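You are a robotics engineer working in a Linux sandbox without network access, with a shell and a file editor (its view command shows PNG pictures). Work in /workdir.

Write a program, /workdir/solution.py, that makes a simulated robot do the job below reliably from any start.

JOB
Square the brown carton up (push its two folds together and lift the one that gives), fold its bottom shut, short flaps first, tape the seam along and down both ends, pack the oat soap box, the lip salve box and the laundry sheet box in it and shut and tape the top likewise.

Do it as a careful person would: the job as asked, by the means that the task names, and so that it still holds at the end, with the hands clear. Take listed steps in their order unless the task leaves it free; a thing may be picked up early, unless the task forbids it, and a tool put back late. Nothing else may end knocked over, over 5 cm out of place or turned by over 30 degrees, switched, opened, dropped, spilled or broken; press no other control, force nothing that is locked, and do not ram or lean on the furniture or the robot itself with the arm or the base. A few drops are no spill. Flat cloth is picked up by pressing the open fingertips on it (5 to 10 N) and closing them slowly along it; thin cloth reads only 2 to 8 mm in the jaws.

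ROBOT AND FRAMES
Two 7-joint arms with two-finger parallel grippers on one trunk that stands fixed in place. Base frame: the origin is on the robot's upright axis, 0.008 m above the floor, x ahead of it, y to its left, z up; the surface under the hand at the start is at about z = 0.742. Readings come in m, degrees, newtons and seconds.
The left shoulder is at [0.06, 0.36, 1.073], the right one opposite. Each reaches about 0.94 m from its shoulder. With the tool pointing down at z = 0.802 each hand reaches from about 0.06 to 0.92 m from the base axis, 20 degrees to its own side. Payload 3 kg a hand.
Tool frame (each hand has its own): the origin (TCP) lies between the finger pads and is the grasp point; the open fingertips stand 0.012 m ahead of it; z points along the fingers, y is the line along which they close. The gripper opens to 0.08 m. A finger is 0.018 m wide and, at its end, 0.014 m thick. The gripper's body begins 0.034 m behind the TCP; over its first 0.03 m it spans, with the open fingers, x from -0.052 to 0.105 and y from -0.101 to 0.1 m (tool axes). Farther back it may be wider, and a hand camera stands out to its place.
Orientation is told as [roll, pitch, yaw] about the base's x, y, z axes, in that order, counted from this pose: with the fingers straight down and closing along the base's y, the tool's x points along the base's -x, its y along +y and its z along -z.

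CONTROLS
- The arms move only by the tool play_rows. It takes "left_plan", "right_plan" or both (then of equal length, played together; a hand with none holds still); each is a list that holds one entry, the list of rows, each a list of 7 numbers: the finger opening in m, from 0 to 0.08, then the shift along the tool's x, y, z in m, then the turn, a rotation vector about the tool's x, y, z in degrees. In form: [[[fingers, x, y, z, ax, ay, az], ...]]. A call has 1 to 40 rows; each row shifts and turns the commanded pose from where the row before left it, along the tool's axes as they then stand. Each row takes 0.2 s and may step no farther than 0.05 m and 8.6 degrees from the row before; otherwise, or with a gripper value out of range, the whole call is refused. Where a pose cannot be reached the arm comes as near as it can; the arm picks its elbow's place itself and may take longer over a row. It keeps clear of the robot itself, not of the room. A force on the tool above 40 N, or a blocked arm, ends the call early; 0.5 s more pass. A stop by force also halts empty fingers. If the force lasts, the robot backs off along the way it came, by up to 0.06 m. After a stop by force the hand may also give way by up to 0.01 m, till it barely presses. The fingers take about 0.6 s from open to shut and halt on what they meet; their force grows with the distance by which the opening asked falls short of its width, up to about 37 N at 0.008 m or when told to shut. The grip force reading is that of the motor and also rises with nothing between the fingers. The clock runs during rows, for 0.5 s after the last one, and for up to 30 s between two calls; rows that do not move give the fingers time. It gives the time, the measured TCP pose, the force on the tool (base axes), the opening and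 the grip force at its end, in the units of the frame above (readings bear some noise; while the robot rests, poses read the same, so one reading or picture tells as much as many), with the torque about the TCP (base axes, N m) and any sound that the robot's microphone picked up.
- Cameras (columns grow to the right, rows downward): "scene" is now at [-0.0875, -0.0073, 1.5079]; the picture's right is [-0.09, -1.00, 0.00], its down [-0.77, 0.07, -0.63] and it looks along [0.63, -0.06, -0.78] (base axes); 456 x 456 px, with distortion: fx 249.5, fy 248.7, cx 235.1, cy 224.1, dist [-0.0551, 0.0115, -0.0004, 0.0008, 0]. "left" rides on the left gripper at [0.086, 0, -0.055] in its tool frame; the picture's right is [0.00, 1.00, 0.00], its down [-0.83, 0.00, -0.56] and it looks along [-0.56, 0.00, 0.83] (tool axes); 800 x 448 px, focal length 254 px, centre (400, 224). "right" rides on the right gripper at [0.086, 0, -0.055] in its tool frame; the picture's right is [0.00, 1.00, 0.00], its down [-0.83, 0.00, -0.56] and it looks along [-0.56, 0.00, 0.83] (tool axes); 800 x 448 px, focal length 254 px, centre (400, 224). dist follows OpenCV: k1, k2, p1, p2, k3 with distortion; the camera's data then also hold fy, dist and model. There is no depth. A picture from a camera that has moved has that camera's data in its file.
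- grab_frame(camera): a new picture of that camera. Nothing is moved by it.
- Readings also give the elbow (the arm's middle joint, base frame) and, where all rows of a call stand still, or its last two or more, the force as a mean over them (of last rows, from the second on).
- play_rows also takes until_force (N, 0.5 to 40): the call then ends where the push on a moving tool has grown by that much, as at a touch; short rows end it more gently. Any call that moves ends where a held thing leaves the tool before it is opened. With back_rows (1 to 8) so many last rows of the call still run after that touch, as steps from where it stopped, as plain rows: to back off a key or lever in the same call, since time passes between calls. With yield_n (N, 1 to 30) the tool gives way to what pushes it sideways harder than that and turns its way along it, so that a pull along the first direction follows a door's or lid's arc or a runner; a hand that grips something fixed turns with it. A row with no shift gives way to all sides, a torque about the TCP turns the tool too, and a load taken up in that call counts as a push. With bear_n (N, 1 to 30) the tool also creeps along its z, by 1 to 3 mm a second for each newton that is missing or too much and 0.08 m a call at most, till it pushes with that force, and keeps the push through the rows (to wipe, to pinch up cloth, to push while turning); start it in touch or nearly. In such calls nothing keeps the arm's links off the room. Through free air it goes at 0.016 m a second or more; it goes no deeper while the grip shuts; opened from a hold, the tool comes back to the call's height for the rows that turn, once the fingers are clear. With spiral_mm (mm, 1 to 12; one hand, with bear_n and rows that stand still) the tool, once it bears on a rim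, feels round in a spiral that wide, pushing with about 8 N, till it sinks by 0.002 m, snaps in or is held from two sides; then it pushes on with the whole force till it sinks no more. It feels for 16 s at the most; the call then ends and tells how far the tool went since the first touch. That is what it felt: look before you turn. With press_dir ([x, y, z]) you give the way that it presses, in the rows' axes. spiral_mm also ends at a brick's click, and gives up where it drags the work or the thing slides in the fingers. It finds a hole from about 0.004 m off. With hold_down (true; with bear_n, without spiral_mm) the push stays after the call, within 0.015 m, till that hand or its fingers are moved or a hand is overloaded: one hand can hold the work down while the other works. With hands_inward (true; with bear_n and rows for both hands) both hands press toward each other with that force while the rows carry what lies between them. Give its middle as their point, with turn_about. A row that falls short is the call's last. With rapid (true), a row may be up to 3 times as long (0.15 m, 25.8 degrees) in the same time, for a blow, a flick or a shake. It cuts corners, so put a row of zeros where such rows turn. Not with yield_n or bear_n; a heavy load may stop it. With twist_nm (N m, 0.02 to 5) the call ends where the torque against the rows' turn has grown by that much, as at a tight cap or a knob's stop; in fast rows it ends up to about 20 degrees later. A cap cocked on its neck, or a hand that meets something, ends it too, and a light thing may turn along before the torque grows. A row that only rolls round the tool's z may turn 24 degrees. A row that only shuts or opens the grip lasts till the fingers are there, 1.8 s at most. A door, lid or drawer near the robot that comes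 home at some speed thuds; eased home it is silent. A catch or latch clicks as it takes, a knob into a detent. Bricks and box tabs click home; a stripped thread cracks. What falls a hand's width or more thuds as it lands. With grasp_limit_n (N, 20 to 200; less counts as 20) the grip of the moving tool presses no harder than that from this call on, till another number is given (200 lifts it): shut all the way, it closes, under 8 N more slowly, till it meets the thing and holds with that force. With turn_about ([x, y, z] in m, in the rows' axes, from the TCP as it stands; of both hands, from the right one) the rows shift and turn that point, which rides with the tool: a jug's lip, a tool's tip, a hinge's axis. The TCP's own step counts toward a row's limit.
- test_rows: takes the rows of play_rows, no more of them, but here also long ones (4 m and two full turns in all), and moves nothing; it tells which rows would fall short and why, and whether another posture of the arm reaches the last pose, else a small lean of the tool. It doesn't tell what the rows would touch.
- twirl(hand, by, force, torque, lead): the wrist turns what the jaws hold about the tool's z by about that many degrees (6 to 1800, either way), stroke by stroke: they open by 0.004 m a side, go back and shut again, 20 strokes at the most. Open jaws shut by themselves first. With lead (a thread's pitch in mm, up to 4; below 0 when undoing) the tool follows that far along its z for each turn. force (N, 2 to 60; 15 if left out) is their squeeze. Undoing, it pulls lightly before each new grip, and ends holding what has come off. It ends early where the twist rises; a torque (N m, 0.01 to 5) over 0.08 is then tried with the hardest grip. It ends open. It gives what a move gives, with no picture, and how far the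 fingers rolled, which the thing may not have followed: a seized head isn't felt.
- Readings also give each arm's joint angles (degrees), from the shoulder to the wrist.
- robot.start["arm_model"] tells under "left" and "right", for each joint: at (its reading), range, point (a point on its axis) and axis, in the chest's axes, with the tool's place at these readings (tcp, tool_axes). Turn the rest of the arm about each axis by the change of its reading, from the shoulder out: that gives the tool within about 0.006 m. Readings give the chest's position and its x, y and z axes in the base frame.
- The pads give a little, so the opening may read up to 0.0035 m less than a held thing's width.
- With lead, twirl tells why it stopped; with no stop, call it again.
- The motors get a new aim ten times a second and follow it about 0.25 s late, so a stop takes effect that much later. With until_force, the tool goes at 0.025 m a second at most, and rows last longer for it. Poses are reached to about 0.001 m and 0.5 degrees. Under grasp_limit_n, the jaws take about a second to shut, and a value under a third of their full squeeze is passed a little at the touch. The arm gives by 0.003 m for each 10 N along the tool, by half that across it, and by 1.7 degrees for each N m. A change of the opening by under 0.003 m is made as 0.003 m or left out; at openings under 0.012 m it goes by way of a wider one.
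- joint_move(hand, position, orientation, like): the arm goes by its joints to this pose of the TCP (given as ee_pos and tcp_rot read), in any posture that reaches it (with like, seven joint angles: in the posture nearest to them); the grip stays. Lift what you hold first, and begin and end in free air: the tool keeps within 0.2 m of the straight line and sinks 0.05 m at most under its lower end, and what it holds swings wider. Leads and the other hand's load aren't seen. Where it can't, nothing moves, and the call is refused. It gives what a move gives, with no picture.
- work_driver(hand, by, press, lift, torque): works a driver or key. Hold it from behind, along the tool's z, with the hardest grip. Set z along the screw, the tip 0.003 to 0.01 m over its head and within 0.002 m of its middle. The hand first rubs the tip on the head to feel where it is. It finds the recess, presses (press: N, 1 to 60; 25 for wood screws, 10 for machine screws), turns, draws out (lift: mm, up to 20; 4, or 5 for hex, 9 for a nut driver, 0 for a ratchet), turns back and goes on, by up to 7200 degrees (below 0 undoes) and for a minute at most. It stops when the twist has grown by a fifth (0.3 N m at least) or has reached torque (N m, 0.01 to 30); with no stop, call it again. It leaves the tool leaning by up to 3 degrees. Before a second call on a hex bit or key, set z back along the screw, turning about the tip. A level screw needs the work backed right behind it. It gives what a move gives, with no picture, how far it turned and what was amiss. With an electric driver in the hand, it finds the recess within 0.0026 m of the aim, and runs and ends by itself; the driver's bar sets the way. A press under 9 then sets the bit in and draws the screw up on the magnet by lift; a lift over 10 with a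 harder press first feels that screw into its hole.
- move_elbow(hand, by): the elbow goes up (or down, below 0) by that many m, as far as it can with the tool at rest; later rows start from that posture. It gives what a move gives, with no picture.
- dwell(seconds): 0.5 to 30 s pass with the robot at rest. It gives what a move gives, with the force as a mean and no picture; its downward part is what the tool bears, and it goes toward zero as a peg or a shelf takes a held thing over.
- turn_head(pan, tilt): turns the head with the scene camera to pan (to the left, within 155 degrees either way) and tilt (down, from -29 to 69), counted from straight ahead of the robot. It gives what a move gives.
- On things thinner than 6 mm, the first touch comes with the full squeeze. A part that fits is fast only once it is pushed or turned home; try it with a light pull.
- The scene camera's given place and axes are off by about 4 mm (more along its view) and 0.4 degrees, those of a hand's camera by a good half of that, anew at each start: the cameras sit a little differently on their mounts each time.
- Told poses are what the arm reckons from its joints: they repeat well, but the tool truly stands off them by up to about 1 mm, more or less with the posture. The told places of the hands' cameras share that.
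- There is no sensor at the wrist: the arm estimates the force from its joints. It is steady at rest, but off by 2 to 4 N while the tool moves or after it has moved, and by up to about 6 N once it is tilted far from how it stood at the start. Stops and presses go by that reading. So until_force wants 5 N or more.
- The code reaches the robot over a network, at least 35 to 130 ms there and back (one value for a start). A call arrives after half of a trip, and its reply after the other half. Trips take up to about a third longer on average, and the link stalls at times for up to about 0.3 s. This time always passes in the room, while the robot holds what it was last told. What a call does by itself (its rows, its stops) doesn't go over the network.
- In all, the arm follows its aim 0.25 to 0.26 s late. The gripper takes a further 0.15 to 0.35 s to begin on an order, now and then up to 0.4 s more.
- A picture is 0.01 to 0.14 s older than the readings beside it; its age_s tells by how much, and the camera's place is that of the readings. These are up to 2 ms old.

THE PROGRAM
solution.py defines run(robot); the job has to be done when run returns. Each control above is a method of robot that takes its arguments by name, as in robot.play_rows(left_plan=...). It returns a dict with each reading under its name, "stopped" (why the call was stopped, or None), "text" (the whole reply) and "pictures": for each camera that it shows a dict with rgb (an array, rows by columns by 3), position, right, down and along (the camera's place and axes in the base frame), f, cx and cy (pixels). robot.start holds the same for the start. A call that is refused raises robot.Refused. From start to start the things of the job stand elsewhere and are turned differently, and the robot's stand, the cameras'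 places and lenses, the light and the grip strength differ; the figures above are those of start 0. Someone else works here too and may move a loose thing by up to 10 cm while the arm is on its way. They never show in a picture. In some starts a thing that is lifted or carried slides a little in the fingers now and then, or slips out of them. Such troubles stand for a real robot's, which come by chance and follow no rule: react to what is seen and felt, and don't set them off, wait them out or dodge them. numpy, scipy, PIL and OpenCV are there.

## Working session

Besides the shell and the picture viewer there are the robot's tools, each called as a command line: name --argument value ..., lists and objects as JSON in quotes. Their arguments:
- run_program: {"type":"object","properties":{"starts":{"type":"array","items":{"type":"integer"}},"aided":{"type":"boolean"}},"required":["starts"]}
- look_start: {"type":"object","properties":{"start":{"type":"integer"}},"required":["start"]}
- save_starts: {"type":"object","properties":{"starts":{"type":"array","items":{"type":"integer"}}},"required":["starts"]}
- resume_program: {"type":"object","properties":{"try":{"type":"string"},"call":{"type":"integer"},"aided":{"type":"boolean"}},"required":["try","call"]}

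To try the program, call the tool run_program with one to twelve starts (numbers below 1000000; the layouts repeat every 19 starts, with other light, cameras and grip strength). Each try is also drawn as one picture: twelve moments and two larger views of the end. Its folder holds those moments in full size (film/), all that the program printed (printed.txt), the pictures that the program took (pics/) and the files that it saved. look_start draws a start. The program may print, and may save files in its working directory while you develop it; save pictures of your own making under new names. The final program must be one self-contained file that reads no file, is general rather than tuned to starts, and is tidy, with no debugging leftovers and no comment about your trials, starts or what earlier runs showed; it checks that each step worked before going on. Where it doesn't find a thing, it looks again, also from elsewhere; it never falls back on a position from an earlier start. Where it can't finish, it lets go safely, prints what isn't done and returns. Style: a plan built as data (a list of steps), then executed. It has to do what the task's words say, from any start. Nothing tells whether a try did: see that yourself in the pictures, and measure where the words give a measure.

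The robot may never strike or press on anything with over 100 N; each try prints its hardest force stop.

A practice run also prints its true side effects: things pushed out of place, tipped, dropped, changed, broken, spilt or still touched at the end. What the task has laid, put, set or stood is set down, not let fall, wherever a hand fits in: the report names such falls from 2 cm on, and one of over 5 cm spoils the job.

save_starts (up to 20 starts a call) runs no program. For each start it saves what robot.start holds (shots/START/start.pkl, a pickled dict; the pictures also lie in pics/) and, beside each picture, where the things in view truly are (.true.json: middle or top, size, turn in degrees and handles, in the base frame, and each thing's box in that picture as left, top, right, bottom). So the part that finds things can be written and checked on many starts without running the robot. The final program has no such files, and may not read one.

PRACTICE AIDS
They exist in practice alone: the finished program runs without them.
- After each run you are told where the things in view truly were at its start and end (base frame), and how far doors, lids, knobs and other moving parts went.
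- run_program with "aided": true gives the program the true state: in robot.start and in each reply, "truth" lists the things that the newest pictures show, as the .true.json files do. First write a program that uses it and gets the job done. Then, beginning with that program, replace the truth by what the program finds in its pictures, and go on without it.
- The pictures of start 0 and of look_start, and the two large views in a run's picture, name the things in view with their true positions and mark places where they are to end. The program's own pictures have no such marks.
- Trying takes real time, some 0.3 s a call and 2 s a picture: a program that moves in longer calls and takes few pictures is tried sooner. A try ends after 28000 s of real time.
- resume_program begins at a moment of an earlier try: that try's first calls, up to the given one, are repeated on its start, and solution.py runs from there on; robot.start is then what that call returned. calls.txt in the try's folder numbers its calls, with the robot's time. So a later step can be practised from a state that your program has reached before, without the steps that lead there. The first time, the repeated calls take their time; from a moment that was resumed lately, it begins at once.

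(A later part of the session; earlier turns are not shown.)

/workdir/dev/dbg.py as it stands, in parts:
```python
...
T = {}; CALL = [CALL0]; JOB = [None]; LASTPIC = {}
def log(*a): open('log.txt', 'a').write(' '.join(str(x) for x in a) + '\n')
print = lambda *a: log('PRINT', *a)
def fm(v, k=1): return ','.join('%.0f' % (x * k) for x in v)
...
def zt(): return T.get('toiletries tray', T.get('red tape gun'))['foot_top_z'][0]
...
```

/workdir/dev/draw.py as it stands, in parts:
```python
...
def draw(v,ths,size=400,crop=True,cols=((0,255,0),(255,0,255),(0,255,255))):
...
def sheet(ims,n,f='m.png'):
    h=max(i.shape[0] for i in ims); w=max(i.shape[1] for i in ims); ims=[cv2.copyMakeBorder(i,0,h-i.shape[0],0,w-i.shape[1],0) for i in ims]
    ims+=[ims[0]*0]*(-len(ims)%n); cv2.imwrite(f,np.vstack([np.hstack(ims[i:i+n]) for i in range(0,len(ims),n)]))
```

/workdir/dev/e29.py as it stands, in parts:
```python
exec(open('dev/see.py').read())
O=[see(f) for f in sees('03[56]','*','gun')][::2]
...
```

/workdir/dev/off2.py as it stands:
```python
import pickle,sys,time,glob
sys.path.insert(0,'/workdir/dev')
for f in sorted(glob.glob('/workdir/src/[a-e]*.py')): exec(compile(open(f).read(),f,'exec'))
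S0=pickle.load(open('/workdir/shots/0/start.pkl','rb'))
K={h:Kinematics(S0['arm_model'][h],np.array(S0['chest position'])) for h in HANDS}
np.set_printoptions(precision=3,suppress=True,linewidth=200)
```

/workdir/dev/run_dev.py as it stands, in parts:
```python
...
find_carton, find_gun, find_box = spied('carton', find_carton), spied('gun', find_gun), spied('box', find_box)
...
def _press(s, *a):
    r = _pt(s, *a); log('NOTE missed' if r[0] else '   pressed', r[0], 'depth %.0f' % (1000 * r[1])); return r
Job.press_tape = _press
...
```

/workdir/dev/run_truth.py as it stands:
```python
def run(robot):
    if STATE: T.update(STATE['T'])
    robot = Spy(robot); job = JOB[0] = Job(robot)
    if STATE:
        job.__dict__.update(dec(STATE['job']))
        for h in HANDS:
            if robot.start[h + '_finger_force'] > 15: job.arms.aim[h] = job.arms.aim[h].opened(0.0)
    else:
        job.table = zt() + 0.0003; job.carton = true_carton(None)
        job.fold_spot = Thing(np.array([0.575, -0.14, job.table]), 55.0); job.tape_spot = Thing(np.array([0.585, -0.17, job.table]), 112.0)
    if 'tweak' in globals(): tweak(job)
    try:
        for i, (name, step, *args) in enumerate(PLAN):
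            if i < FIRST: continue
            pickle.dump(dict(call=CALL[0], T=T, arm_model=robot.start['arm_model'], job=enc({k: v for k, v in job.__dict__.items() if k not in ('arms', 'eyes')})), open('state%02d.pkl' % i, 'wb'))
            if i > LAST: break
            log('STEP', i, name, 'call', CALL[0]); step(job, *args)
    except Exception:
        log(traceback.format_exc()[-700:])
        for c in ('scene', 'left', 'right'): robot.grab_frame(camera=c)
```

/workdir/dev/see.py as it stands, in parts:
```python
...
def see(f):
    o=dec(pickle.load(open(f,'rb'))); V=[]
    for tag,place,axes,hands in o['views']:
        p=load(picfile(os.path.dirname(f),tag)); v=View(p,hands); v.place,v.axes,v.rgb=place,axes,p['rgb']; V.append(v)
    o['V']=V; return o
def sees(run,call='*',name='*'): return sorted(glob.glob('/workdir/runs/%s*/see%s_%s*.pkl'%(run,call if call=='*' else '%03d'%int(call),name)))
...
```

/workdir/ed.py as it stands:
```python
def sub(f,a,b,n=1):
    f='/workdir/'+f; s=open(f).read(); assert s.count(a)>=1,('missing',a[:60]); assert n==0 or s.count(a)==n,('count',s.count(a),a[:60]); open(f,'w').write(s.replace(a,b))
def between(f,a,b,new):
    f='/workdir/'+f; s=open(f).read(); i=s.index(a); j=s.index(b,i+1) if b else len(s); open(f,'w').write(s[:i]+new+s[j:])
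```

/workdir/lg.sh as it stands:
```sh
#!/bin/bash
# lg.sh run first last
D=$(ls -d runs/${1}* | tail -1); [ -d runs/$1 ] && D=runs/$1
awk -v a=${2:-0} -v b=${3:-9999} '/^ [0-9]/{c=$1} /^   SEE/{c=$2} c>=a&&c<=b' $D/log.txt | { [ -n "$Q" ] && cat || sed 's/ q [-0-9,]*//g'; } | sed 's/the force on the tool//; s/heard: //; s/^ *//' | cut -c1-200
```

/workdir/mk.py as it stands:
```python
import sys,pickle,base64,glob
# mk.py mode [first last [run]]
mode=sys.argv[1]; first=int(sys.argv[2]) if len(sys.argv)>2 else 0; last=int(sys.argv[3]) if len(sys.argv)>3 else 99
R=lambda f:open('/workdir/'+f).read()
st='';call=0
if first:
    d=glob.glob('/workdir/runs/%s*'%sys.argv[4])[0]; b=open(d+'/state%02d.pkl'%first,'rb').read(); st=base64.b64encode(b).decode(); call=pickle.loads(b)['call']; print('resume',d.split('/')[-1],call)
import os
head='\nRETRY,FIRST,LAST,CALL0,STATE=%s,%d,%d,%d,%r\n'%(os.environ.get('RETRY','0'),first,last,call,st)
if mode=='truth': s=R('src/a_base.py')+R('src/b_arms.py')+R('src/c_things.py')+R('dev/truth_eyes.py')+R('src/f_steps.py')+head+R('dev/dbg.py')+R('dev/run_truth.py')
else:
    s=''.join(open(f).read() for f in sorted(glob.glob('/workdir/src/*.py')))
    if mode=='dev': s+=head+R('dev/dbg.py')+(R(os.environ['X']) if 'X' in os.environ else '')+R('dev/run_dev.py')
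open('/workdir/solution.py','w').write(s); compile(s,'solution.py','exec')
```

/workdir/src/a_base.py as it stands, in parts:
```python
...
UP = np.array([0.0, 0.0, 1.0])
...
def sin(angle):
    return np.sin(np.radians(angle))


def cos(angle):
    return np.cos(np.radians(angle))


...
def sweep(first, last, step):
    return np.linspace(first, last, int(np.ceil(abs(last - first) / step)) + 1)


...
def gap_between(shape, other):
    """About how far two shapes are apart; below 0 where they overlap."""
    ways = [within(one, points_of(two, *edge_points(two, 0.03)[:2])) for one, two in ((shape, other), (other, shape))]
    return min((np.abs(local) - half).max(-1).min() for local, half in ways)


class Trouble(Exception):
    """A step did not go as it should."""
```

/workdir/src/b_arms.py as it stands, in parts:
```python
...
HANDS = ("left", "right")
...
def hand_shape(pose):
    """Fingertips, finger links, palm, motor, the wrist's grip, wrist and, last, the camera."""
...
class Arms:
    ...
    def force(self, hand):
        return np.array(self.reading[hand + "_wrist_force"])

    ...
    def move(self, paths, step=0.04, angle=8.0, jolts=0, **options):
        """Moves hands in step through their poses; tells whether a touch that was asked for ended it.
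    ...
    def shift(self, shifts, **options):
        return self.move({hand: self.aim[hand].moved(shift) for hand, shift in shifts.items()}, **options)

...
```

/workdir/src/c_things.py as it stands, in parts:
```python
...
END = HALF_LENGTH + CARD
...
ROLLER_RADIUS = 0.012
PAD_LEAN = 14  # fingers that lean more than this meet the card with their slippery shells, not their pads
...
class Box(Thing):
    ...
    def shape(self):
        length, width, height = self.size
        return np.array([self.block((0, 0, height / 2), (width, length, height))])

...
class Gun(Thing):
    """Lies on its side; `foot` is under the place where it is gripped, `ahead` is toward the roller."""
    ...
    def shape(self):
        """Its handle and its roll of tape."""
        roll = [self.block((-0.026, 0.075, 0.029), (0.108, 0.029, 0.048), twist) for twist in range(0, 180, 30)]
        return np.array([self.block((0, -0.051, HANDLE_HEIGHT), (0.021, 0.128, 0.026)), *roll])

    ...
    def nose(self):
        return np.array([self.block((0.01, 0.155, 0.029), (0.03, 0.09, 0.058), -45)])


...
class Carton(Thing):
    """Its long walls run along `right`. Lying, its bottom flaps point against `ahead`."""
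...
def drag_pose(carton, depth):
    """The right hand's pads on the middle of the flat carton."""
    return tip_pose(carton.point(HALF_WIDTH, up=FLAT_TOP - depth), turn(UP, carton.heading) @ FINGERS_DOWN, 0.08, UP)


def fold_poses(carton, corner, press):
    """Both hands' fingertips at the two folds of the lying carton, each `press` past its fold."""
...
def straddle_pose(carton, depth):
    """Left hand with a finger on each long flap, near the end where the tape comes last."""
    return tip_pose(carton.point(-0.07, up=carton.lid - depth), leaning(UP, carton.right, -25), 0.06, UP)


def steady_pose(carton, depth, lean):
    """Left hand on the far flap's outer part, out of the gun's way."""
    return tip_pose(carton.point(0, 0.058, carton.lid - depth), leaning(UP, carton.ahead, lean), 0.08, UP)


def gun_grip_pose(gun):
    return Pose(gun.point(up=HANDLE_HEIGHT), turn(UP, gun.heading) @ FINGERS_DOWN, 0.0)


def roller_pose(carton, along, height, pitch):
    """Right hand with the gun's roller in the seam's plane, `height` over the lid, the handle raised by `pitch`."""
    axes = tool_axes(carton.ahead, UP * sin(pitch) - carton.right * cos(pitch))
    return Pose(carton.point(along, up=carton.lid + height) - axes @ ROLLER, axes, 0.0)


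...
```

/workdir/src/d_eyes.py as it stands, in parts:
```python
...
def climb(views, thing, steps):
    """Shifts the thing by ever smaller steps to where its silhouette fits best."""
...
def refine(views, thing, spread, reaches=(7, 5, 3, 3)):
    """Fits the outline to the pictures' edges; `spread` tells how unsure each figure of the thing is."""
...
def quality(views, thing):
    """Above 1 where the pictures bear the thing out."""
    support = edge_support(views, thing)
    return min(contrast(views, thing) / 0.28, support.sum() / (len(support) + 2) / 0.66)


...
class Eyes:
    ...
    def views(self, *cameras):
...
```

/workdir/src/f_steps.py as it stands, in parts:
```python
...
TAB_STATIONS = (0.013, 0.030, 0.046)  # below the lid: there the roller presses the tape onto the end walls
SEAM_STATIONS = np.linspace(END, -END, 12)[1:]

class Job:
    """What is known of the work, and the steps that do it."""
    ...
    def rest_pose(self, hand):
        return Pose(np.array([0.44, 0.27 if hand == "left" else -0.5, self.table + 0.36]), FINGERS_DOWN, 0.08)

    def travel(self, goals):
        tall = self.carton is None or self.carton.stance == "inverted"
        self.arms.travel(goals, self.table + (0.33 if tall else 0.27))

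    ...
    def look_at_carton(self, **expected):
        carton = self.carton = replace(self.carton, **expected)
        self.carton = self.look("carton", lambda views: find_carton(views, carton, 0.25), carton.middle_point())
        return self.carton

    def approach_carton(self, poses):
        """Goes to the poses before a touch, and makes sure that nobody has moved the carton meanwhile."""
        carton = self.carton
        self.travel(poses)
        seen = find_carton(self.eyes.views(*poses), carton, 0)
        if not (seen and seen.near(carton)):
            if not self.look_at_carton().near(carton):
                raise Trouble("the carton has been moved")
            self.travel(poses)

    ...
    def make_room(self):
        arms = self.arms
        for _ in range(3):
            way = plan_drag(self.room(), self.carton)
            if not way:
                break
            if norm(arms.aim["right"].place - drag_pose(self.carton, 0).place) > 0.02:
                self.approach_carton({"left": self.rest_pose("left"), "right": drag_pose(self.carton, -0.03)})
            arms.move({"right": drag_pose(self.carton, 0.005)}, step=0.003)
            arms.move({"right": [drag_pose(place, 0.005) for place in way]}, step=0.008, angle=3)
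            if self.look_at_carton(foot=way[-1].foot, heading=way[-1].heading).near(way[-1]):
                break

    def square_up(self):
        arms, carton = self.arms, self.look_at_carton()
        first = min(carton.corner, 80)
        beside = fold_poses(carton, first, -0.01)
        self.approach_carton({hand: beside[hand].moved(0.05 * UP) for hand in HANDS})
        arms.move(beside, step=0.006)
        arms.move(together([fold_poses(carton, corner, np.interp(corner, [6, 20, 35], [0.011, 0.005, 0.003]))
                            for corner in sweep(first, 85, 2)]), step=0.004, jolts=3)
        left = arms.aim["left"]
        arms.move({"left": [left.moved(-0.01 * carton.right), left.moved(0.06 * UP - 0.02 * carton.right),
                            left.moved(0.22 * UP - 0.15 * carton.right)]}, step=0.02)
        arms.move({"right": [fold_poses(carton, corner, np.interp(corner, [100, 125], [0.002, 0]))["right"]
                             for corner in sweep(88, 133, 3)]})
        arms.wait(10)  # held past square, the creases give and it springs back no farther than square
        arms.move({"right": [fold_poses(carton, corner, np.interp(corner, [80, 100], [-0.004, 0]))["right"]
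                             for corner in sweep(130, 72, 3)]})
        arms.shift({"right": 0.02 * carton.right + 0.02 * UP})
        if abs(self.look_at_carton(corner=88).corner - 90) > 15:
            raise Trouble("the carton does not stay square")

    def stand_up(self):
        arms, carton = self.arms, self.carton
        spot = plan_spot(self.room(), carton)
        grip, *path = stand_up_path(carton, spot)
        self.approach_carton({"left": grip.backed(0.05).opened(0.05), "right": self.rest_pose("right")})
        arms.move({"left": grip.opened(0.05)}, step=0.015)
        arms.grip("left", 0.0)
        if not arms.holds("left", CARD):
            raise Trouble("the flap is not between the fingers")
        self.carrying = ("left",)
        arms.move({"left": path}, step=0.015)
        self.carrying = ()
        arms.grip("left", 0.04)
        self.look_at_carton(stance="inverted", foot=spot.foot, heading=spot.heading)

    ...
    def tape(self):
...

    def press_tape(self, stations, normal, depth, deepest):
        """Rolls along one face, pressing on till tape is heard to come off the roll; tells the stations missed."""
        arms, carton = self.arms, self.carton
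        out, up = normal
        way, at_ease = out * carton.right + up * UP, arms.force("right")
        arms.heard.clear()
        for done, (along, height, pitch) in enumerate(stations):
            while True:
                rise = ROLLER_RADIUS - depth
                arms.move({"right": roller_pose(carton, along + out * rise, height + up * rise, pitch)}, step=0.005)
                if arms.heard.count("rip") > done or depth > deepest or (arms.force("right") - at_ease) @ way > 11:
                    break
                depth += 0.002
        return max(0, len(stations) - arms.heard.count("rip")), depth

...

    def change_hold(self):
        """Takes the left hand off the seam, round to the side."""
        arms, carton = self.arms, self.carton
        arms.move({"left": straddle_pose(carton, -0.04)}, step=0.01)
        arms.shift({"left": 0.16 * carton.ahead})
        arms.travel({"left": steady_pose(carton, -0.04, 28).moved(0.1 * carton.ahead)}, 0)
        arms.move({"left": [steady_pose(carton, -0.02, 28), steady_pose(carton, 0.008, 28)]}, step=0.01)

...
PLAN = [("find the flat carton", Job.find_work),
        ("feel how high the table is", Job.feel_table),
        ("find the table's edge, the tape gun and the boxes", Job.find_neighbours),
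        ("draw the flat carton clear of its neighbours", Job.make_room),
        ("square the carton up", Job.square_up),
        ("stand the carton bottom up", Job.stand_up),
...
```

```bash
cd /workdir && ./lg.sh 038 | sed 's/ w[0-9.]*//g' | cut -c1-130
```

```text
STEP 4 sq call 14 t28
15 t36 | l 685,-133,818 F 1,-0,0 | r 597,-535,820 F -0,-2,-0
16 t38 | l 685,-133,767 F 0,-0,1 | r 597,-536,769 F -0,-2,-2
17 t40 | l 684,-139,767 F 2,1,1 | r 598,-529,770 F -3,-2,-1
P -0.004 tilt 0 corner 2.0 leftfold 647,-299,9
19 t41 | l 683,-143,766 F 1,2,2 | r 599,-525,769 F -2,-2,-1
P 0 tilt 0 corner 2.0 leftfold 647,-299,9
21 t42 | l 683,-144,766 F 2,6,1 | r 600,-525,770 F -2,-7,-1
P 0.003 tilt 0 corner 2.0 leftfold 647,-299,9
23 t42 | l 684,-144,766 F 2,14,0 | r 599,-525,770 F -3,-13,-1
P 0.006 tilt 0 corner 2.0 leftfold 647,-300,9
25 t43 | l 685,-145,766 F 3,18,2 | r 600,-526,770 F -5,-18,-1
P 0.009 tilt 0 corner 2.0 leftfold 648,-300,9
27 t44 | l 686,-144,767 F 4,21,1 | r 600,-525,770 F -6,-22,-0
P 2 tilt 0 corner 2.0 leftfold 649,-300,9
31 t46 | l 686,-144,767 F 4,20,1 | r 600,-525,775 F -6,-20,-1
P 4 tilt 0 corner 4.0 leftfold 649,-300,14
33 t47 | l 686,-144,767 F 4,20,1 | r 600,-524,780 F -6,-20,-2
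P 6 tilt 0 corner 5.7 leftfold 649,-299,19
35 t48 | l 685,-144,766 F 4,17,-0 | r 601,-523,790 F -4,-18,-1
P 10 tilt 0 corner 9.7 leftfold 649,-298,29
39 t50 | l 685,-144,766 F 3,13,0 | r 601,-521,800 F -6,-15,1
P 14 tilt 0 corner 13.6 leftfold 649,-296,39
41 t51 | l 684,-143,766 F 2,10,2 | r 602,-517,815 F -5,-12,-0
P 20 tilt 0 corner 19.7 leftfold 649,-291,54
43 t53 | l 684,-143,766 F 1,6,1 | r 603,-509,834 F -2,-8,1
P 28 tilt 0 corner 27.3 leftfold 651,-283,73
45 t55 | l 684,-142,766 F 1,5,1 | r 606,-499,850 F -5,-7,0
P 36 tilt 0 corner 34.9 leftfold 653,-273,90
STOPPED
```

```bash
cd /workdir && python3 - <<'E'
from PIL import Image
import glob
F=[f for f in sorted(glob.glob('/workdir/runs/038_start13/pics/*.png')) if 'scene' not in f][-4:]
im=Image.new('RGB',(1400,700))
for i,f in enumerate(F):
    a=Image.open(f); im.paste(a.crop((260,230,540,370)).resize((700,350),Image.LANCZOS),(700*(i%2),350*(i//2)))
im.save('/workdir/m.png'); print([f[-14:] for f in F])
E
```

```text
['s/035_left.png', '/036_right.png', 's/043_left.png', '/044_right.png']
```

View /workdir/m.png

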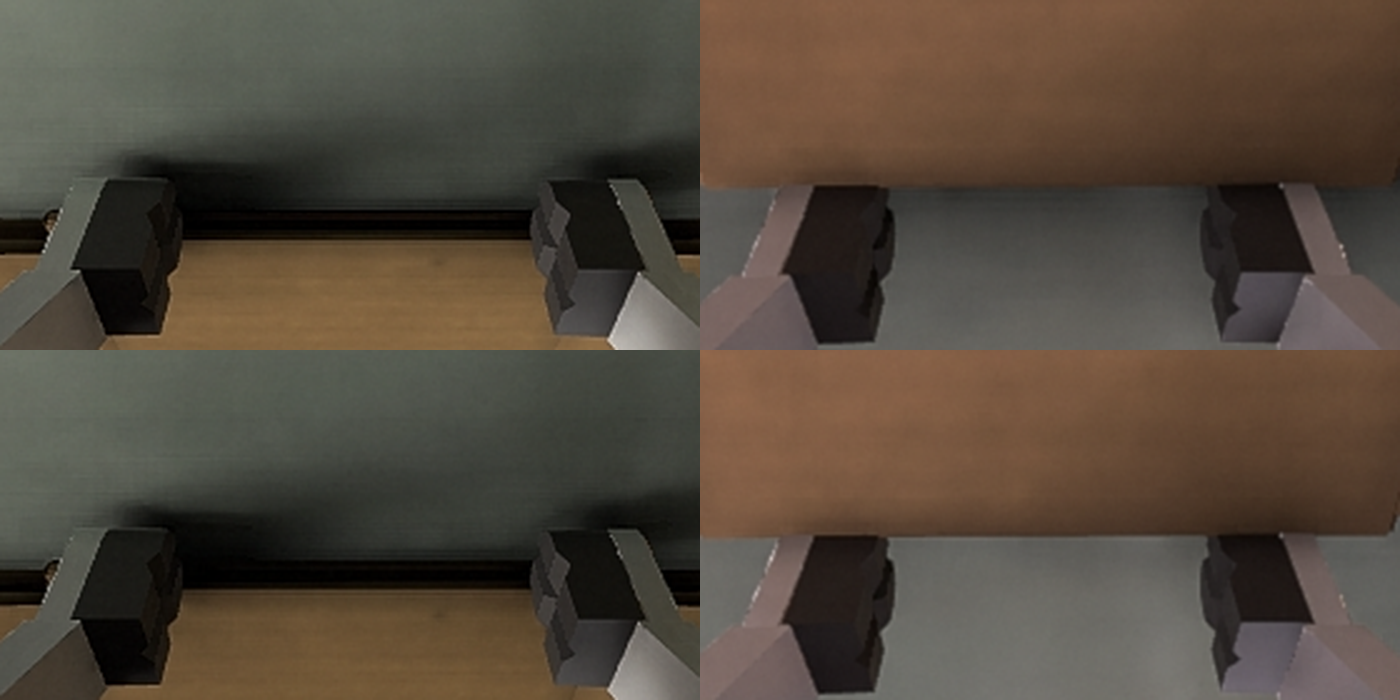

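```bash
cd /workdir && python3 - <<'E'
from ed import *
sub('mk.py',"import os\n","import os\ncall=int(os.environ.get('CALL',call))\n")
E
cat > dev/x2.py <<'E'
def probe(job, tag=''):
    job.arms.robot.grab_frame(camera='scene'); c = T['brown carton']; l = T['brown carton left wall']
    log('   P', tag, 'tilt', c['tilt'], 'yaw', c['yaw'], 'corner', l['now'], 'base', fm(np.array(c['centre']) - [0, 0, zt()], 1000), c['_call'], l['_call'])
def square_up(self):
    arms, carton = self.arms, self.carton
    probe(self)
    for corner in range(88, 134, 6):
        arms.move({'right': fold_poses(carton, corner, np.interp(corner, [100, 125], [0.002, 0]))['right']}); probe(self, corner)
PLAN[4] = ('sq', square_up)
E
CALL=25 X=dev/x2.py python3 mk.py dev 4 4 037_start13
```

```text
resume 037_start13 14
```

resume_program --try "037_start13" --call 25 --aided true

```text
start 13: the program ran to its end; ended at 74 s after 17 calls; force stops 0; side effects: care carton right is still touched; picture: runs/039_start13/film.png
truly, at the start (base frame, m): brown carton middle [0.707, -0.277, 0.753], turned -109.0 degrees; oat soap box middle [0.794, -0.029, 0.771], turned 61.0 degrees; brown carton inside top [0.665, -0.262, 0.83], turned -109.0 degrees; lip salve box middle [0.723, 0.016, 0.766], turned 52.0 degrees; laundry sheet box middle [0.656, 0.059, 0.77], turned 59.0 degrees; brown carton back bottom flap middle [0.575, -0.39, 0.762], turned to 0.0 degrees (shut 90.0, open 0.0); brown carton back wall middle [0.659, -0.419, 0.762], turned to 178.0 degrees (shut 90.0, open 0.0); toiletries tray middle [0.727, 0.014, 0.756], turned 57.0 degrees; brown carton front bottom flap middle [0.623, -0.248, 0.753], turned to 0.0 degrees (shut 90.0, open 0.0); brown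 carton left bottom flap middle [0.638, -0.216, 0.759], turned to 0.0 degrees (shut 90.0, open 0.0); brown carton back top flap middle [0.744, -0.447, 0.762], turned to 0.0 degrees (shut 90.0, open 0.0); brown carton left wall middle [0.719, -0.243, 0.759], turned to 2.0 degrees (shut 90.0, open 0.0); brown carton front top flap middle [0.792, -0.305, 0.753], turned to 0.0 degrees (shut 90.0, open 0.0); brown carton left top flap middle [0.799, -0.27, 0.759], turned to 0.0 degrees (shut 90.0, open 0.0); red tape gun middle [0.639, -0.671, 0.78], turned -14.0 degrees
truly, at the end (base frame, m): brown carton middle [0.653, -0.264, 0.753], turned -102.0 degrees; oat soap box middle [0.794, -0.029, 0.771], turned 61.0 degrees; brown carton inside top [0.609, -0.255, 0.83], turned -102.0 degrees; lip salve box middle [0.723, 0.016, 0.766], turned 52.0 degrees; laundry sheet box middle [0.656, 0.059, 0.77], turned 59.0 degrees; brown carton right wall middle [0.64, -0.323, 0.811], turned to 133.1 degrees (shut 90.0, open 0.0); brown carton right top flap middle [0.723, -0.341, 0.811], turned to -0.0 degrees (shut 90.0, open 0.0); brown carton right bottom flap middle [0.557, -0.305, 0.811], turned to -0.0 degrees (shut 90.0, open 0.0); brown carton back wall middle [0.674, -0.164, 0.866], turned to 46.9 degrees (shut 90.0, open 0.0); brown carton back top flap middle [0.761, -0.182, 0.866], turned to 0.0 degrees (shut 90.0, open 0.0); brown carton back bottom flap middle [0.587, -0.145, 0.866], turned to 0.0 degrees (shut 90.0, open 0.0); brown carton front top flap middle [0.74, -0.283, 0.753], turned to 0.0 degrees (shut 90.0, open 0.0); brown carton front bottom flap middle [0.566, -0.246, 0.753], turned to 0.1 degrees (shut 90.0, open 0.0); brown carton left wall middle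 [0.687, -0.105, 0.808], turned to 133.1 degrees (shut 90.0, open 0.0); brown carton left top flap middle [0.77, -0.123, 0.808], turned to 0.0 degrees (shut 90.0, open 0.0); brown carton left bottom flap middle [0.604, -0.087, 0.808], turned to 0.0 degrees (shut 90.0, open 0.0)
truly, parts that move: brown carton back bottom flap turns from 90 (shut) to 0 (open) degrees: 0 at the start, 0 to 0 on the way, 0 at the end; brown carton back wall turns from 90 (shut) to 0 (open) degrees: 178 at the start, 46.9 to 178 on the way, 46.9 at the end; brown carton front bottom flap turns from 90 (shut) to 0 (open) degrees: 0 at the start, 0 to 0.1 on the way, 0.1 at the end; brown carton left bottom flap turns from 90 (shut) to 0 (open) degrees: 0 at the start, 0 to 0 on the way, 0 at the end; brown carton back top flap turns from 90 (shut) to 0 (open) degrees: 0 at the start, 0 to 0 on the way, 0 at the end; brown carton left wall turns from 90 (shut) to 0 (open) degrees: 2 at the start, 2 to 133.1 on the way, 133.1 at the end; brown carton front top flap turns from 90 (shut) to 0 (open) degrees: 0 at the start, 0 to 0 on the way, 0 at the end; brown carton left top flap turns from 90 (shut) to 0 (open) degrees: 0 at the start, 0 to 0 on the way, 0 at the end
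```

```bash
cd /workdir && ./lg.sh 039 | sed 's/ w[0-9.]*//g' | cut -c1-130
```

```text
STEP 4 sq call 25 t66
P  tilt 0 yaw -102.0 corner 85.1 base 656,-263,2 26 26
27 t67 | r 631,-384,915 F 1,-4,8
P 88 tilt 0 yaw -102.0 corner 89.2 base 656,-263,2 28 28
29 t68 | r 635,-368,915 F 2,-1,10
P 94 tilt 0 yaw -102.0 corner 95.2 base 655,-263,2 30 30
31 t69 | r 638,-353,913 F 2,0,10
P 100 tilt 0 yaw -102.0 corner 101.5 base 655,-263,2 32 32
33 t70 | r 641,-337,909 F 1,-0,10
P 106 tilt 0 yaw -102.0 corner 107.5 base 655,-263,2 34 34
35 t71 | r 643,-322,904 F -0,-0,5
P 112 tilt 0 yaw -102.0 corner 114.1 base 654,-263,2 36 36
37 t72 | r 645,-308,896 F -0,-0,4
P 118 tilt 0 yaw -102.0 corner 120.3 base 653,-263,2 38 38
39 t72 | r 648,-295,887 F -1,0,3
P 124 tilt 0 yaw -102.0 corner 127.0 base 653,-264,2 40 40
41 t73 | r 650,-283,877 F 1,-2,2
P 130 tilt 0 yaw -102.0 corner 133.1 base 653,-264,2 42 42
STOPPED
```

```bash
cd /workdir && python3 - <<'E'
from ed import *
f='src/f_steps.py'
sub(f,"SEAM_STATIONS = np.linspace(END, -END, 12)[1:]","SEAM_STATIONS = np.linspace(0.103, -0.103, 11)")
sub(f,"""        carton = self.carton
        self.travel(poses)
        seen = find_carton(self.eyes.views(*poses), carton, 0)
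""","""        carton, goals = self.carton, {hand: poses.get(hand, self.rest_pose(hand)) for hand in HANDS}
        self.travel(goals)
        seen = find_carton(self.eyes.views(*HANDS), carton, 0)
""")
sub(f,"""                raise Trouble("the carton has been moved")
            self.travel(poses)""","""                raise Trouble("the carton has been moved")
            self.travel(goals)""")
sub(f,'{"left": self.rest_pose("left"), "right": drag_pose(self.carton, -0.03)}','{"right": drag_pose(self.carton, -0.03)}')
sub(f,', "right": self.rest_pose("right")})','})',2)
sub(f,"np.interp(corner, [6, 20, 35], [0.011, 0.005, 0.003])","np.interp(corner, [6, 20, 35, 70, 85], [0.011, 0.005, 0.003, 0.003, 0.0045])")
sub(f,"np.interp(corner, [100, 125], [0.002, 0])","np.interp(corner, [105, 130], [0.0045, 0.002])")
sub(f,"for corner in sweep(88, 133, 3)]})","for corner in sweep(87, 131, 2)]})")
between(f,"    def press_tape(","    def change_hold(",'''    def press_tape(self, stations, normal, depth, at_ease):
        """Rolls along one face, pressing harder where no tape is heard to come off the roll; gives the last depth."""
        arms, carton = self.arms, self.carton
        out, up = normal
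        for along, height, pitch in stations:
            rips = arms.heard.count("rip")
            while True:
                rise = ROLLER_RADIUS - depth
                arms.move({"right": roller_pose(carton, along + out * rise, height + up * rise, pitch)}, step=0.005)
                push = (arms.force("right") - at_ease) @ (out * carton.right + up * UP)
                if arms.heard.count("rip") > rips or push > 11 or depth > 0.018:
                    break
                depth += 0.0015
            depth -= 0.0003 * max(0.0, push - 13)
        return depth

    def lay_tape(self):
        """Up the far end, along the seam and down the near end, where tipping the gun cuts the tape."""
        arms, carton = self.arms, self.carton
        seam = [(along, 0, np.interp(along, [-END, 0.04], [45, 80])) for along in SEAM_STATIONS]
        arms.travel({"right": roller_pose(carton, END + 0.03, -TAB_STATIONS[-1], 80)}, self.table + 0.36)
        arms.move({"left": straddle_pose(carton, 0.010), "right": roller_pose(carton, END + 0.02, -TAB_STATIONS[-1], 80)})
        at_ease = arms.force("right")
        arms.heard.clear()
        depth = self.press_tape([(END, -down, 80) for down in TAB_STATIONS[::-1]], (1, 0), 0.005, at_ease)
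        arms.move({"right": [roller_pose(carton, END + (ROLLER_RADIUS - depth + 0.004) * cos(angle),
                                         (ROLLER_RADIUS - 0.002) * sin(angle), 80) for angle in sweep(0, 90, 30)]}, step=0.005)
        depth = self.press_tape(seam[:4], (0, 1), 0.005, at_ease)
        self.change_hold()
        self.press_tape(seam[4:], (0, 1), depth, at_ease)
        arms.move({"left": steady_pose(carton, 0.010, PAD_LEAN)}, angle=4)
        arms.move({"right": [roller_pose(carton, -END - out, height, pitch) for out, height, pitch in
                             ((0.010, 0.008, 40), (0.018, 0.002, 35), (0.019, -0.014, 30))]}, step=0.005)
        depth = self.press_tape([(-END, -max(down, 0.016), 30) for down in TAB_STATIONS], (-1, 0), 0.001, at_ease)
        for pitch in range(42, 60, 4):
            arms.move({"right": roller_pose(carton, -END - ROLLER_RADIUS + depth - 0.003, -TAB_STATIONS[-1], pitch)}, step=0.01)
            if "snap" in arms.heard:
                break
        arms.shift({"right": -0.05 * carton.right}, step=0.01)
        return arms.heard.count("rip") < len(SEAM_STATIONS) + 2 * len(TAB_STATIONS) or "snap" not in arms.heard

''')
sub('dev/run_dev.py',"log('NOTE missed' if r[0] else '   pressed', r[0], 'depth %.0f' % (1000 * r[1]))","log('   pressed', s.arms.heard.count('rip'), 'depth %.0f' % (1000 * r))")
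E
python3 - <<'E'
import sys; sys.path.insert(0,'/workdir/dev')
exec(open('/workdir/dev/off2.py').read())
c=Carton(np.array([0.57,-0.3,0.75]),90,'upright')
L=hand_shape(straddle_pose(c,0.01))
for along in (0.0516,0.0412,0.062):
    p=roller_pose(c,along,0.007,80); R=hand_shape(p)
    g=Gun(np.zeros(3),0); gp=gun_grip_pose(g); S=np.vstack([g.shape(),g.nose()]).copy(); S[:,0]-=gp.place; S=S@gp.axes@p.axes.T; S[:,0]+=p.place
    print(along,gap_between(L,R),gap_between(L,S))
E
CALL=286 python3 mk.py dev 21 21 037_start2
```

```text
0.0516 0.01000000000000003 0.03326001587404464
0.0412 0.012906832333108138 0.025293153665607297
0.062 0.01000000000000003 0.041226878082481995
resume 037_start2 223
```

```bash
cd /workdir && sed -i 's/seam\[:4\]/seam[:3]/; s/seam\[4:\]/seam[3:]/' src/f_steps.py && RETRY=1 CALL=286 python3 mk.py dev 21 21 037_start2
```

```text
resume 037_start2 223
```

resume_program --try "037_start2" --call 286 --aided true

```text
start 2: the program ran to its end; ended at 838 s after 78 calls; force stops 0; side effects: none; picture: runs/040_start2/film.png
truly, at the start (base frame, m): brown carton middle [0.561, -0.277, 0.759], turned -85.0 degrees; oat soap box middle [0.535, 0.166, 0.777], turned -148.0 degrees; brown carton inside top [0.517, -0.281, 0.836], turned -85.0 degrees; lip salve box middle [0.575, 0.092, 0.772], turned -157.0 degrees; laundry sheet box middle [0.613, 0.022, 0.776], turned -150.0 degrees; brown carton back bottom flap middle [0.486, -0.434, 0.768], turned to 0.0 degrees (shut 90.0, open 0.0); brown carton back wall middle [0.575, -0.426, 0.768], turned to 178.0 degrees (shut 90.0, open 0.0); toiletries tray middle [0.573, 0.096, 0.762], turned -152.0 degrees; brown carton back top flap middle [0.663, -0.419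, 0.768], turned to 0.0 degrees (shut 90.0, open 0.0); brown carton front bottom flap middle [0.473, -0.285, 0.759], turned to 0.0 degrees (shut 90.0, open 0.0); brown carton left bottom flap middle [0.474, -0.25, 0.766], turned to 0.0 degrees (shut 90.0, open 0.0); brown carton left wall middle [0.558, -0.242, 0.766], turned to 2.0 degrees (shut 90.0, open 0.0); red tape gun middle [0.593, -0.64, 0.786], turned 9.0 degrees; brown carton front top flap middle [0.65, -0.269, 0.759], turned to 0.0 degrees (shut 90.0, open 0.0); brown carton left top flap middle [0.643, -0.235, 0.766], turned to 0.0 degrees (shut 90.0, open 0.0); orange t-shirt middle [0.909, 0.151, 0.793], its own corners (two of the hem, then the upper outer ends) [[0.907, 0.072, 0.763], [0.905, 0.144, 0.763], [1.012, 0.191, 0.762], [0.828, 0.103, 0.762]], the middle of its top edge [0.94, 0.232, 0.766], 21% lying open
truly, at the end (base frame, m): brown carton middle [0.576, -0.4, 0.81], turned 178.0 degrees; brown carton front top flap middle [0.577, -0.362, 0.86], turned to 90.3 degrees (shut 90.0, open 0.0); brown carton back top flap middle [0.576, -0.285, 0.86], turned to 90.3 degrees (shut 90.0, open 0.0); brown carton right top flap middle [0.503, -0.319, 0.857], turned to 90.0 degrees (shut 90.0, open 0.0); brown carton left top flap middle [0.65, -0.327, 0.857], turned to 90.0 degrees (shut 90.0, open 0.0); brown carton back wall middle [0.578, -0.247, 0.81], turned to 91.7 degrees (shut 90.0, open 0.0); brown carton right wall middle [0.465, -0.319, 0.81], turned to 88.3 degrees (shut 90.0, open 0.0); brown carton left wall middle [0.689, -0.328, 0.81], turned to 88.3 degrees (shut 90.0, open 0.0); red tape gun middle [0.591, -0.639, 0.786], turned 10.0 degrees; carton leaflet middle [0.885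, -0.278, 0.89], turned -103.0 degrees
truly, parts that move: brown carton back bottom flap turns from 90 (shut) to 0 (open) degrees: 0 at the start, -1.5 to 90.3 on the way, 90 at the end; brown carton back wall turns from 90 (shut) to 0 (open) degrees: 178 at the start, 45.6 to 178 on the way, 91.7 at the end; brown carton back top flap turns from 90 (shut) to 0 (open) degrees: 0 at the start, -99.7 to 90.3 on the way, 90.3 at the end; brown carton front bottom flap turns from 90 (shut) to 0 (open) degrees: 0 at the start, -1.1 to 90.3 on the way, 90 at the end; brown carton left bottom flap turns from 90 (shut) to 0 (open) degrees: 0 at the start, 0 to 144.3 on the way, 89.7 at the end; brown carton left wall turns from 90 (shut) to 0 (open) degrees: 2 at the start, 2 to 134.4 on the way, 88.3 at the end; brown carton front top flap turns from 90 (shut) to 0 (open) degrees: 0 at the start, -103.5 to 90.4 on the way, 90.3 at the end; brown carton left top flap turns from 90 (shut) to 0 (open) degrees: 0 at the start, 0 to 144.2 on the way, 90 at the end
```

```bash
cd /workdir && python3 sm.py 040; ./lg.sh 040 | sed 's/| l [^|]*|/|/' | cut -c1-110 | head -75
```

```text
== 040_start2 s21#289 carton0 NONE | s21#292 carton -0,0,1/-0.3 c1 f-1,19,-2,-4 | TROUBLE 21 [('tape', 1338), ('approach_carton', 1117)] the carton has been moved | s21#303 carton -0,1,1/-0.3 c1 f-1,19,-2,-3 | NOTE taped 1.00
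STEP 21 tape the top's seam along and down both ends call 286 t703
287 t708 | r 440,-500,1119 F -1,2,-0 w80.0
SEE 289 carton r0 true (576,-322,757) 87.9 upr c91.7 f90,90,90,90 err NONE 
290 t713 | r 592,-443,1143 F -1,0,0 w80.0
SEE 292 carton r0.25 true (576,-322,757) 87.9 upr c91.7 f90,90,90,90 err -0,0,1/-0.3 c1 f-1,19,-2,-4 q0.90,0.8
TROUBLE 21 [('tape', 1338), ('approach_carton', 1117)] the carton has been moved
PRINT Could not tape the top's seam along and down both ends: the carton has been moved
296 t715 | r 592,-442,1143 F -1,-0,-0 w80.0
297 t716 | r 592,-446,1172 F -1,0,-1 w80.0
298 t721 | r 440,-500,1118 F -1,1,-0 w80.0
299 t726 | l 440,270,1117 F -1,-2,-1 w79.8
300 t728 | r 440,-500,1118 F 0,0,0 w80.0
301 t733 | r 595,-426,1143 F -0,2,1 w80.0
SEE 303 carton r0.25 true (576,-322,757) 87.9 upr c91.7 f90,90,90,90 err -0,1,1/-0.3 c1 f-1,19,-2,-3 q0.89,0.8
STEP 21 tape the top's seam along and down both ends call 303 t733
304 t738 | r 440,-500,1119 F -1,1,1 w80.0
SEE 306 carton r0 true (576,-322,757) 87.9 upr c91.7 f90,90,90,90 err 0,1,1/0.2 c-1 f-1,19,-2,-3 q0.92,0.90
307 t742 | l 503,-319,876 F -4,3,11 w59.8
308 t745 | r 560,-661,888 F -1,1,2 w80.0
SEE 309 gun r0.16 true (556,-664,757) 9.0 err 2,1,1/0.9 q0.89,0.97
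310 t748 | r 558,-662,788 F -0,1,-1 w60.0
311 t749 | r 558,-662,788 F -1,0,1 w22.0
312 t751 | r 558,-662,887 F -0,-0,-4 w22.0
313 t757 | r 721,-326,1000 F -2,5,-9 w22.0
314 t758 | r 711,-326,1000 F -1,3,-8 w22.0
315 t759 | r 699,-325,1000 F 3,3,-8 w22.0 rip
316 t760 | r 699,-325,1016 F 2,3,-9 w22.0
317 t761 | r 697,-326,1017 F 4,4,-9 w22.0
318 t762 | r 696,-326,1017 F 4,4,-9 w22.2
319 t762 | r 695,-325,1017 F 5,3,-8 w22.2
320 t763 | r 693,-325,1017 F 5,2,-8 w22.4
321 t764 | r 692,-325,1017 F 6,2,-8 w22.4
322 t765 | r 690,-325,1017 F 7,3,-8 w22.4
323 t765 | r 689,-325,1017 F 6,3,-10 w22.6
324 t766 | r 687,-325,1017 F 6,4,-8 w22.6
325 t767 | r 686,-325,1017 F 6,3,-8 w22.8
326 t768 | r 685,-325,1034 F 7,3,-10 w22.8 rip
pressed 2 depth 18
327 t770 | r 690,-325,1056 F -2,3,-9 w22.0 rip
328 t771 | r 680,-325,1056 F -0,4,-0 w22.0
329 t772 | r 680,-325,1056 F -1,3,2 w22.0
330 t773 | r 680,-325,1056 F -1,3,7 w22.0
331 t774 | r 659,-323,1056 F 0,3,5 w22.0 rip
332 t776 | r 639,-322,1056 F -0,4,7 w22.0 rip
pressed 5 depth 7
333 t777 | r 639,-323,1056 F -1,4,7 w22.0
334 t779 | r 639,-323,1056 F -0,4,7 w22.0
335 t783 | r 639,-323,1056 F -2,4,8 w22.0
336 t787 | r 639,-323,1056 F -2,4,7 w22.0
337 t788 | r 619,-321,1056 F -0,3,8 w22.0 rip
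338 t790 | r 583,-320,1056 F 1,3,4 w22.0 rip
339 t792 | r 548,-318,1054 F -1,4,3 w22.0 rip
340 t794 | r 513,-318,1050 F -0,4,2 w22.0 rip, rip
341 t797 | r 478,-316,1046 F -2,4,4 w22.0 rip
342 t798 | r 444,-315,1040 F -1,3,1 w21.8 rip
343 t800 | r 409,-313,1034 F -2,3,-2 w21.8 rip
344 t802 | r 376,-312,1026 F -1,3,-0 w21.8 rip
pressed 14 depth 7
345 t804 | l 580,-262,876 F -2,-1,10 w80.0
346 t809 | r 304,-309,969 F -2,3,-9 w22.0
347 t810 | r 313,-310,967 F -2,3,-8 w22.0
348 t811 | r 313,-310,967 F -5,3,-9 w22.0
349 t811 | r 314,-310,967 F -6,2,-9 w22.0 rip
350 t812 | r 314,-310,952 F -5,2,-8 w22.0 rip
351 t814 | r 314,-310,937 F -6,2,-8 w22.0
352 t815 | r 315,-310,937 F -7,2,-10 w22.0 rip
pressed 17 depth 6
353 t816 | r 341,-311,963 F -3,3,-8 w22.0
354 t817 | r 351,-312,970 F -3,4,-9 w22.0
355 t818 | r 361,-312,977 F -6,2,-8 w22.0 snap
356 t819 | r 313,-310,977 F -2,2,-9 w22.0
357 t822 | r 304,-510,1026 F -2,3,-9 w22.0
358 t824 | r 305,-510,1026 F -2,4,-10 w22.0
359 t830 | r 557,-662,817 F -1,1,-4 w22.0
360 t832 | r 558,-663,788 F 0,0,-0 w22.0
```

```bash
cd /workdir && cat > dev/x3.py <<'E'
def fine(job, tag, stations):
    out = []
    for key, st in stations:
        job.arms.heard.clear(); job.arms.move({'right': roller_pose(job.carton, *st)}, step=0.005)
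        if job.arms.heard: out.append('%.0f%s' % (1000 * key, ''.join(w[0] for w in job.arms.heard).replace('r', '', 1)))
    log('NOTE', tag, *out, 'F', fm(job.arms.force('right')))
START = [0.054, 0.043]
def lay_tape(self):
    arms, carton = self.arms, self.carton; s0 = START.pop(0); R = ROLLER_RADIUS
    arms.travel({"right": roller_pose(carton, END + 0.03, -s0, 80)}, self.table + 0.36)
    log('NOTE ease', fm(arms.force('right')))
    fine(self, 'far', [(d, (END + R - 0.007, -d, 80)) for d in np.arange(s0, 0.004, -0.003)])
    fine(self, 'corner', [(a / 1000, (END + (R - 0.003) * cos(a), (R - 0.002) * sin(a), 80)) for a in (0, 30, 60, 90)])
    top = [(a, (a, R - 0.0055, np.interp(a, [-END, 0.04], [45, 80]))) for a in np.arange(0.112, -0.114, -0.004)]
    fine(self, 'top', top[:14]); self.change_hold(); fine(self, 'top', top[14:])
    arms.move({"left": steady_pose(carton, 0.010, PAD_LEAN)}, angle=4)
    fine(self, 'corner', [(o, (-END - o, h, p)) for o, h, p in ((0.010, 0.008, 40), (0.018, 0.002, 35), (0.019, -0.006, 30))])
    fine(self, 'near', [(d, (-END - R + 0.005, -d, 30)) for d in np.arange(0.006, 0.055, 0.003)])
    fine(self, 'cut', [(p / 1000, (-END - R + 0.002, -0.054, p)) for p in range(42, 60, 4)])
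    arms.shift({"right": -0.05 * carton.right}, step=0.01)
Job.lay_tape = lay_tape
PLAN[11] = PLAN[10]
E
X=dev/x3.py python3 mk.py dev 10 11 037_start2
```

```text
resume 037_start2 75
```

resume_program --try "037_start2" --call 75 --aided true

```text
start 2: the program ran to its end; ended at 503 s after 250 calls; force stops 0; side effects: none; picture: runs/041_start2/film.png
truly, at the start (base frame, m): brown carton middle [0.561, -0.277, 0.759], turned -85.0 degrees; oat soap box middle [0.535, 0.166, 0.777], turned -148.0 degrees; brown carton inside top [0.517, -0.281, 0.836], turned -85.0 degrees; lip salve box middle [0.575, 0.092, 0.772], turned -157.0 degrees; laundry sheet box middle [0.613, 0.022, 0.776], turned -150.0 degrees; brown carton back bottom flap middle [0.486, -0.434, 0.768], turned to 0.0 degrees (shut 90.0, open 0.0); brown carton back wall middle [0.575, -0.426, 0.768], turned to 178.0 degrees (shut 90.0, open 0.0); toiletries tray middle [0.573, 0.096, 0.762], turned -152.0 degrees; brown carton back top flap middle [0.663, -0.419, 0.768], turned to 0.0 degrees (shut 90.0, open 0.0); brown carton front bottom flap middle [0.473, -0.285, 0.759], turned to 0.0 degrees (shut 90.0, open 0.0); brown carton left bottom flap middle [0.474, -0.25, 0.766], turned to 0.0 degrees (shut 90.0, open 0.0); brown carton left wall middle [0.558, -0.242, 0.766], turned to 2.0 degrees (shut 90.0, open 0.0); red tape gun middle [0.593, -0.64, 0.786], turned 9.0 degrees; brown carton front top flap middle [0.65, -0.269, 0.759], turned to 0.0 degrees (shut 90.0, open 0.0); brown carton left top flap middle [0.643, -0.235, 0.766], turned to 0.0 degrees (shut 90.0, open 0.0); orange t-shirt middle [0.909, 0.151, 0.793], its own corners (two of the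 hem, then the upper outer ends) [[0.907, 0.072, 0.763], [0.905, 0.144, 0.763], [1.012, 0.191, 0.762], [0.828, 0.103, 0.762]], the middle of its top edge [0.94, 0.232, 0.766], 21% lying open
truly, at the end (base frame, m): brown carton middle [0.603, -0.252, 0.884], turned 21.0 degrees; oat soap box middle [0.535, 0.166, 0.777], turned -148.0 degrees; brown carton inside top [0.575, -0.18, 0.928], turned 21.0 degrees; lip salve box middle [0.575, 0.092, 0.772], turned -157.0 degrees; laundry sheet box middle [0.613, 0.022, 0.776], turned -150.0 degrees; brown carton front bottom flap middle [0.589, -0.216, 0.934], turned to 90.1 degrees (shut 90.0, open 0.0); brown carton back bottom flap middle [0.567, -0.142, 0.934], turned to 90.2 degrees (shut 90.0, open 0.0); brown carton left bottom flap middle [0.51, -0.207, 0.931], turned to 89.9 degrees (shut 90.0, open 0.0); brown carton right bottom flap middle [0.646, -0.152, 0.931], turned to 89.9 degrees (shut 90.0, open 0.0); brown carton back wall middle [0.553, -0.106, 0.884], turned to 92.2 degrees (shut 90.0, open 0.0); brown carton left wall middle [0.473, -0.219, 0.884], turned to 87.8 degrees (shut 90.0, open 0.0); brown carton right wall middle [0.682, -0.139, 0.884], turned to 87.8 degrees (shut 90.0, open 0.0); brown carton front top flap middle [0.602, -0.251, 0.795], turned to 1.2 degrees (shut 90.0, open 0.0); brown carton back top flap middle [0.553, -0.107, 0.795], turned to 0.7 degrees (shut 90.0, open 0.0); brown carton left top flap middle [0.473, -0.219, 0.799], turned to 0.0 degrees (shut 90.0, open 0.0)
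truly, parts that move: brown carton back bottom flap turns from 90 (shut) to 0 (open) degrees: 0 at the start, -1.5 to 90.3 on the way, 90.2 at the end; brown carton back wall turns from 90 (shut) to 0 (open) degrees: 178 at the start, 45.6 to 178 on the way, 92.2 at the end; brown carton back top flap turns from 90 (shut) to 0 (open) degrees: 0 at the start, 0 to 0.9 on the way, 0.7 at the end; brown carton front bottom flap turns from 90 (shut) to 0 (open) degrees: 0 at the start, -1.1 to 90.3 on the way, 90.1 at the end; brown carton left bottom flap turns from 90 (shut) to 0 (open) degrees: 0 at the start, 0 to 144.3 on the way, 89.9 at the end; brown carton left wall turns from 90 (shut) to 0 (open) degrees: 2 at the start, 2 to 134.4 on the way, 87.8 at the end; brown carton front top flap turns from 90 (shut) to 0 (open) degrees: 0 at the start, -0.1 to 1.7 on the way, 1.2 at the end; brown carton left top flap turns from 90 (shut) to 0 (open) degrees: 0 at the start, 0 to 0 on the way, 0 at the end
```

```bash
cd /workdir && python3 sm.py 041 | tr '|' '\n'
```

```text
== 041_start2 NOTE ease -2,2,-8 
 NOTE far 51 39 21 F 1,4,-10 
 NOTE corner F -2,2,-10 
 NOTE top 112 88 68 F 0,4,-1 
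 NOTE top 48 32 12 -8 -24 -44 -64 -80 -100 F -0,3,-5 
 NOTE corner F -2,2,-8 
 NOTE near 6 21 42 F -6,0,-8 
 NOTE cut 50s F -7,0,-8 
 NOTE taped 1.00 
 NOTE ease -4,3,-9 
 NOTE far 43 22 7 F 3,4,-6 
 NOTE corner F -2,3,-10 
 NOTE top F -2,3,-9 
 NOTE top 16s -16 -36 -92s F -3,3,-6 
 NOTE corner F -1,2,-8 
 NOTE near 6 27 42 F -6,2,-9 
 NOTE cut 50s F -8,2,-8 
 NOTE taped 1.00
```

```bash
cd /workdir && OMP_NUM_THREADS=1 python3 - <<'E'
import sys; sys.path.insert(0,'dev')
exec(open('dev/see.py').read())
o=see(sees('037_start2',229)[0]); c=see(sees('037_start2',226)[0])['true']; c=replace(c,flaps=(90,90,90,90))
f=refine(o['V'],climb(o['V'],c,[0.015,0.015,0,6,0,0,0,0,0]),[0.01,0.01,0,4,0,0,0,0,0]); print(c.foot,c.heading,f.foot,f.heading,quality(o['V'],f))
sheet([draw(o['V'][0],[c,f],448,False)],1)
E
```

```text
[ 0.573 -0.339  0.757] 90.78125766160862 [ 0.586 -0.321  0.757] 85.8538205939464 1.1440059
```

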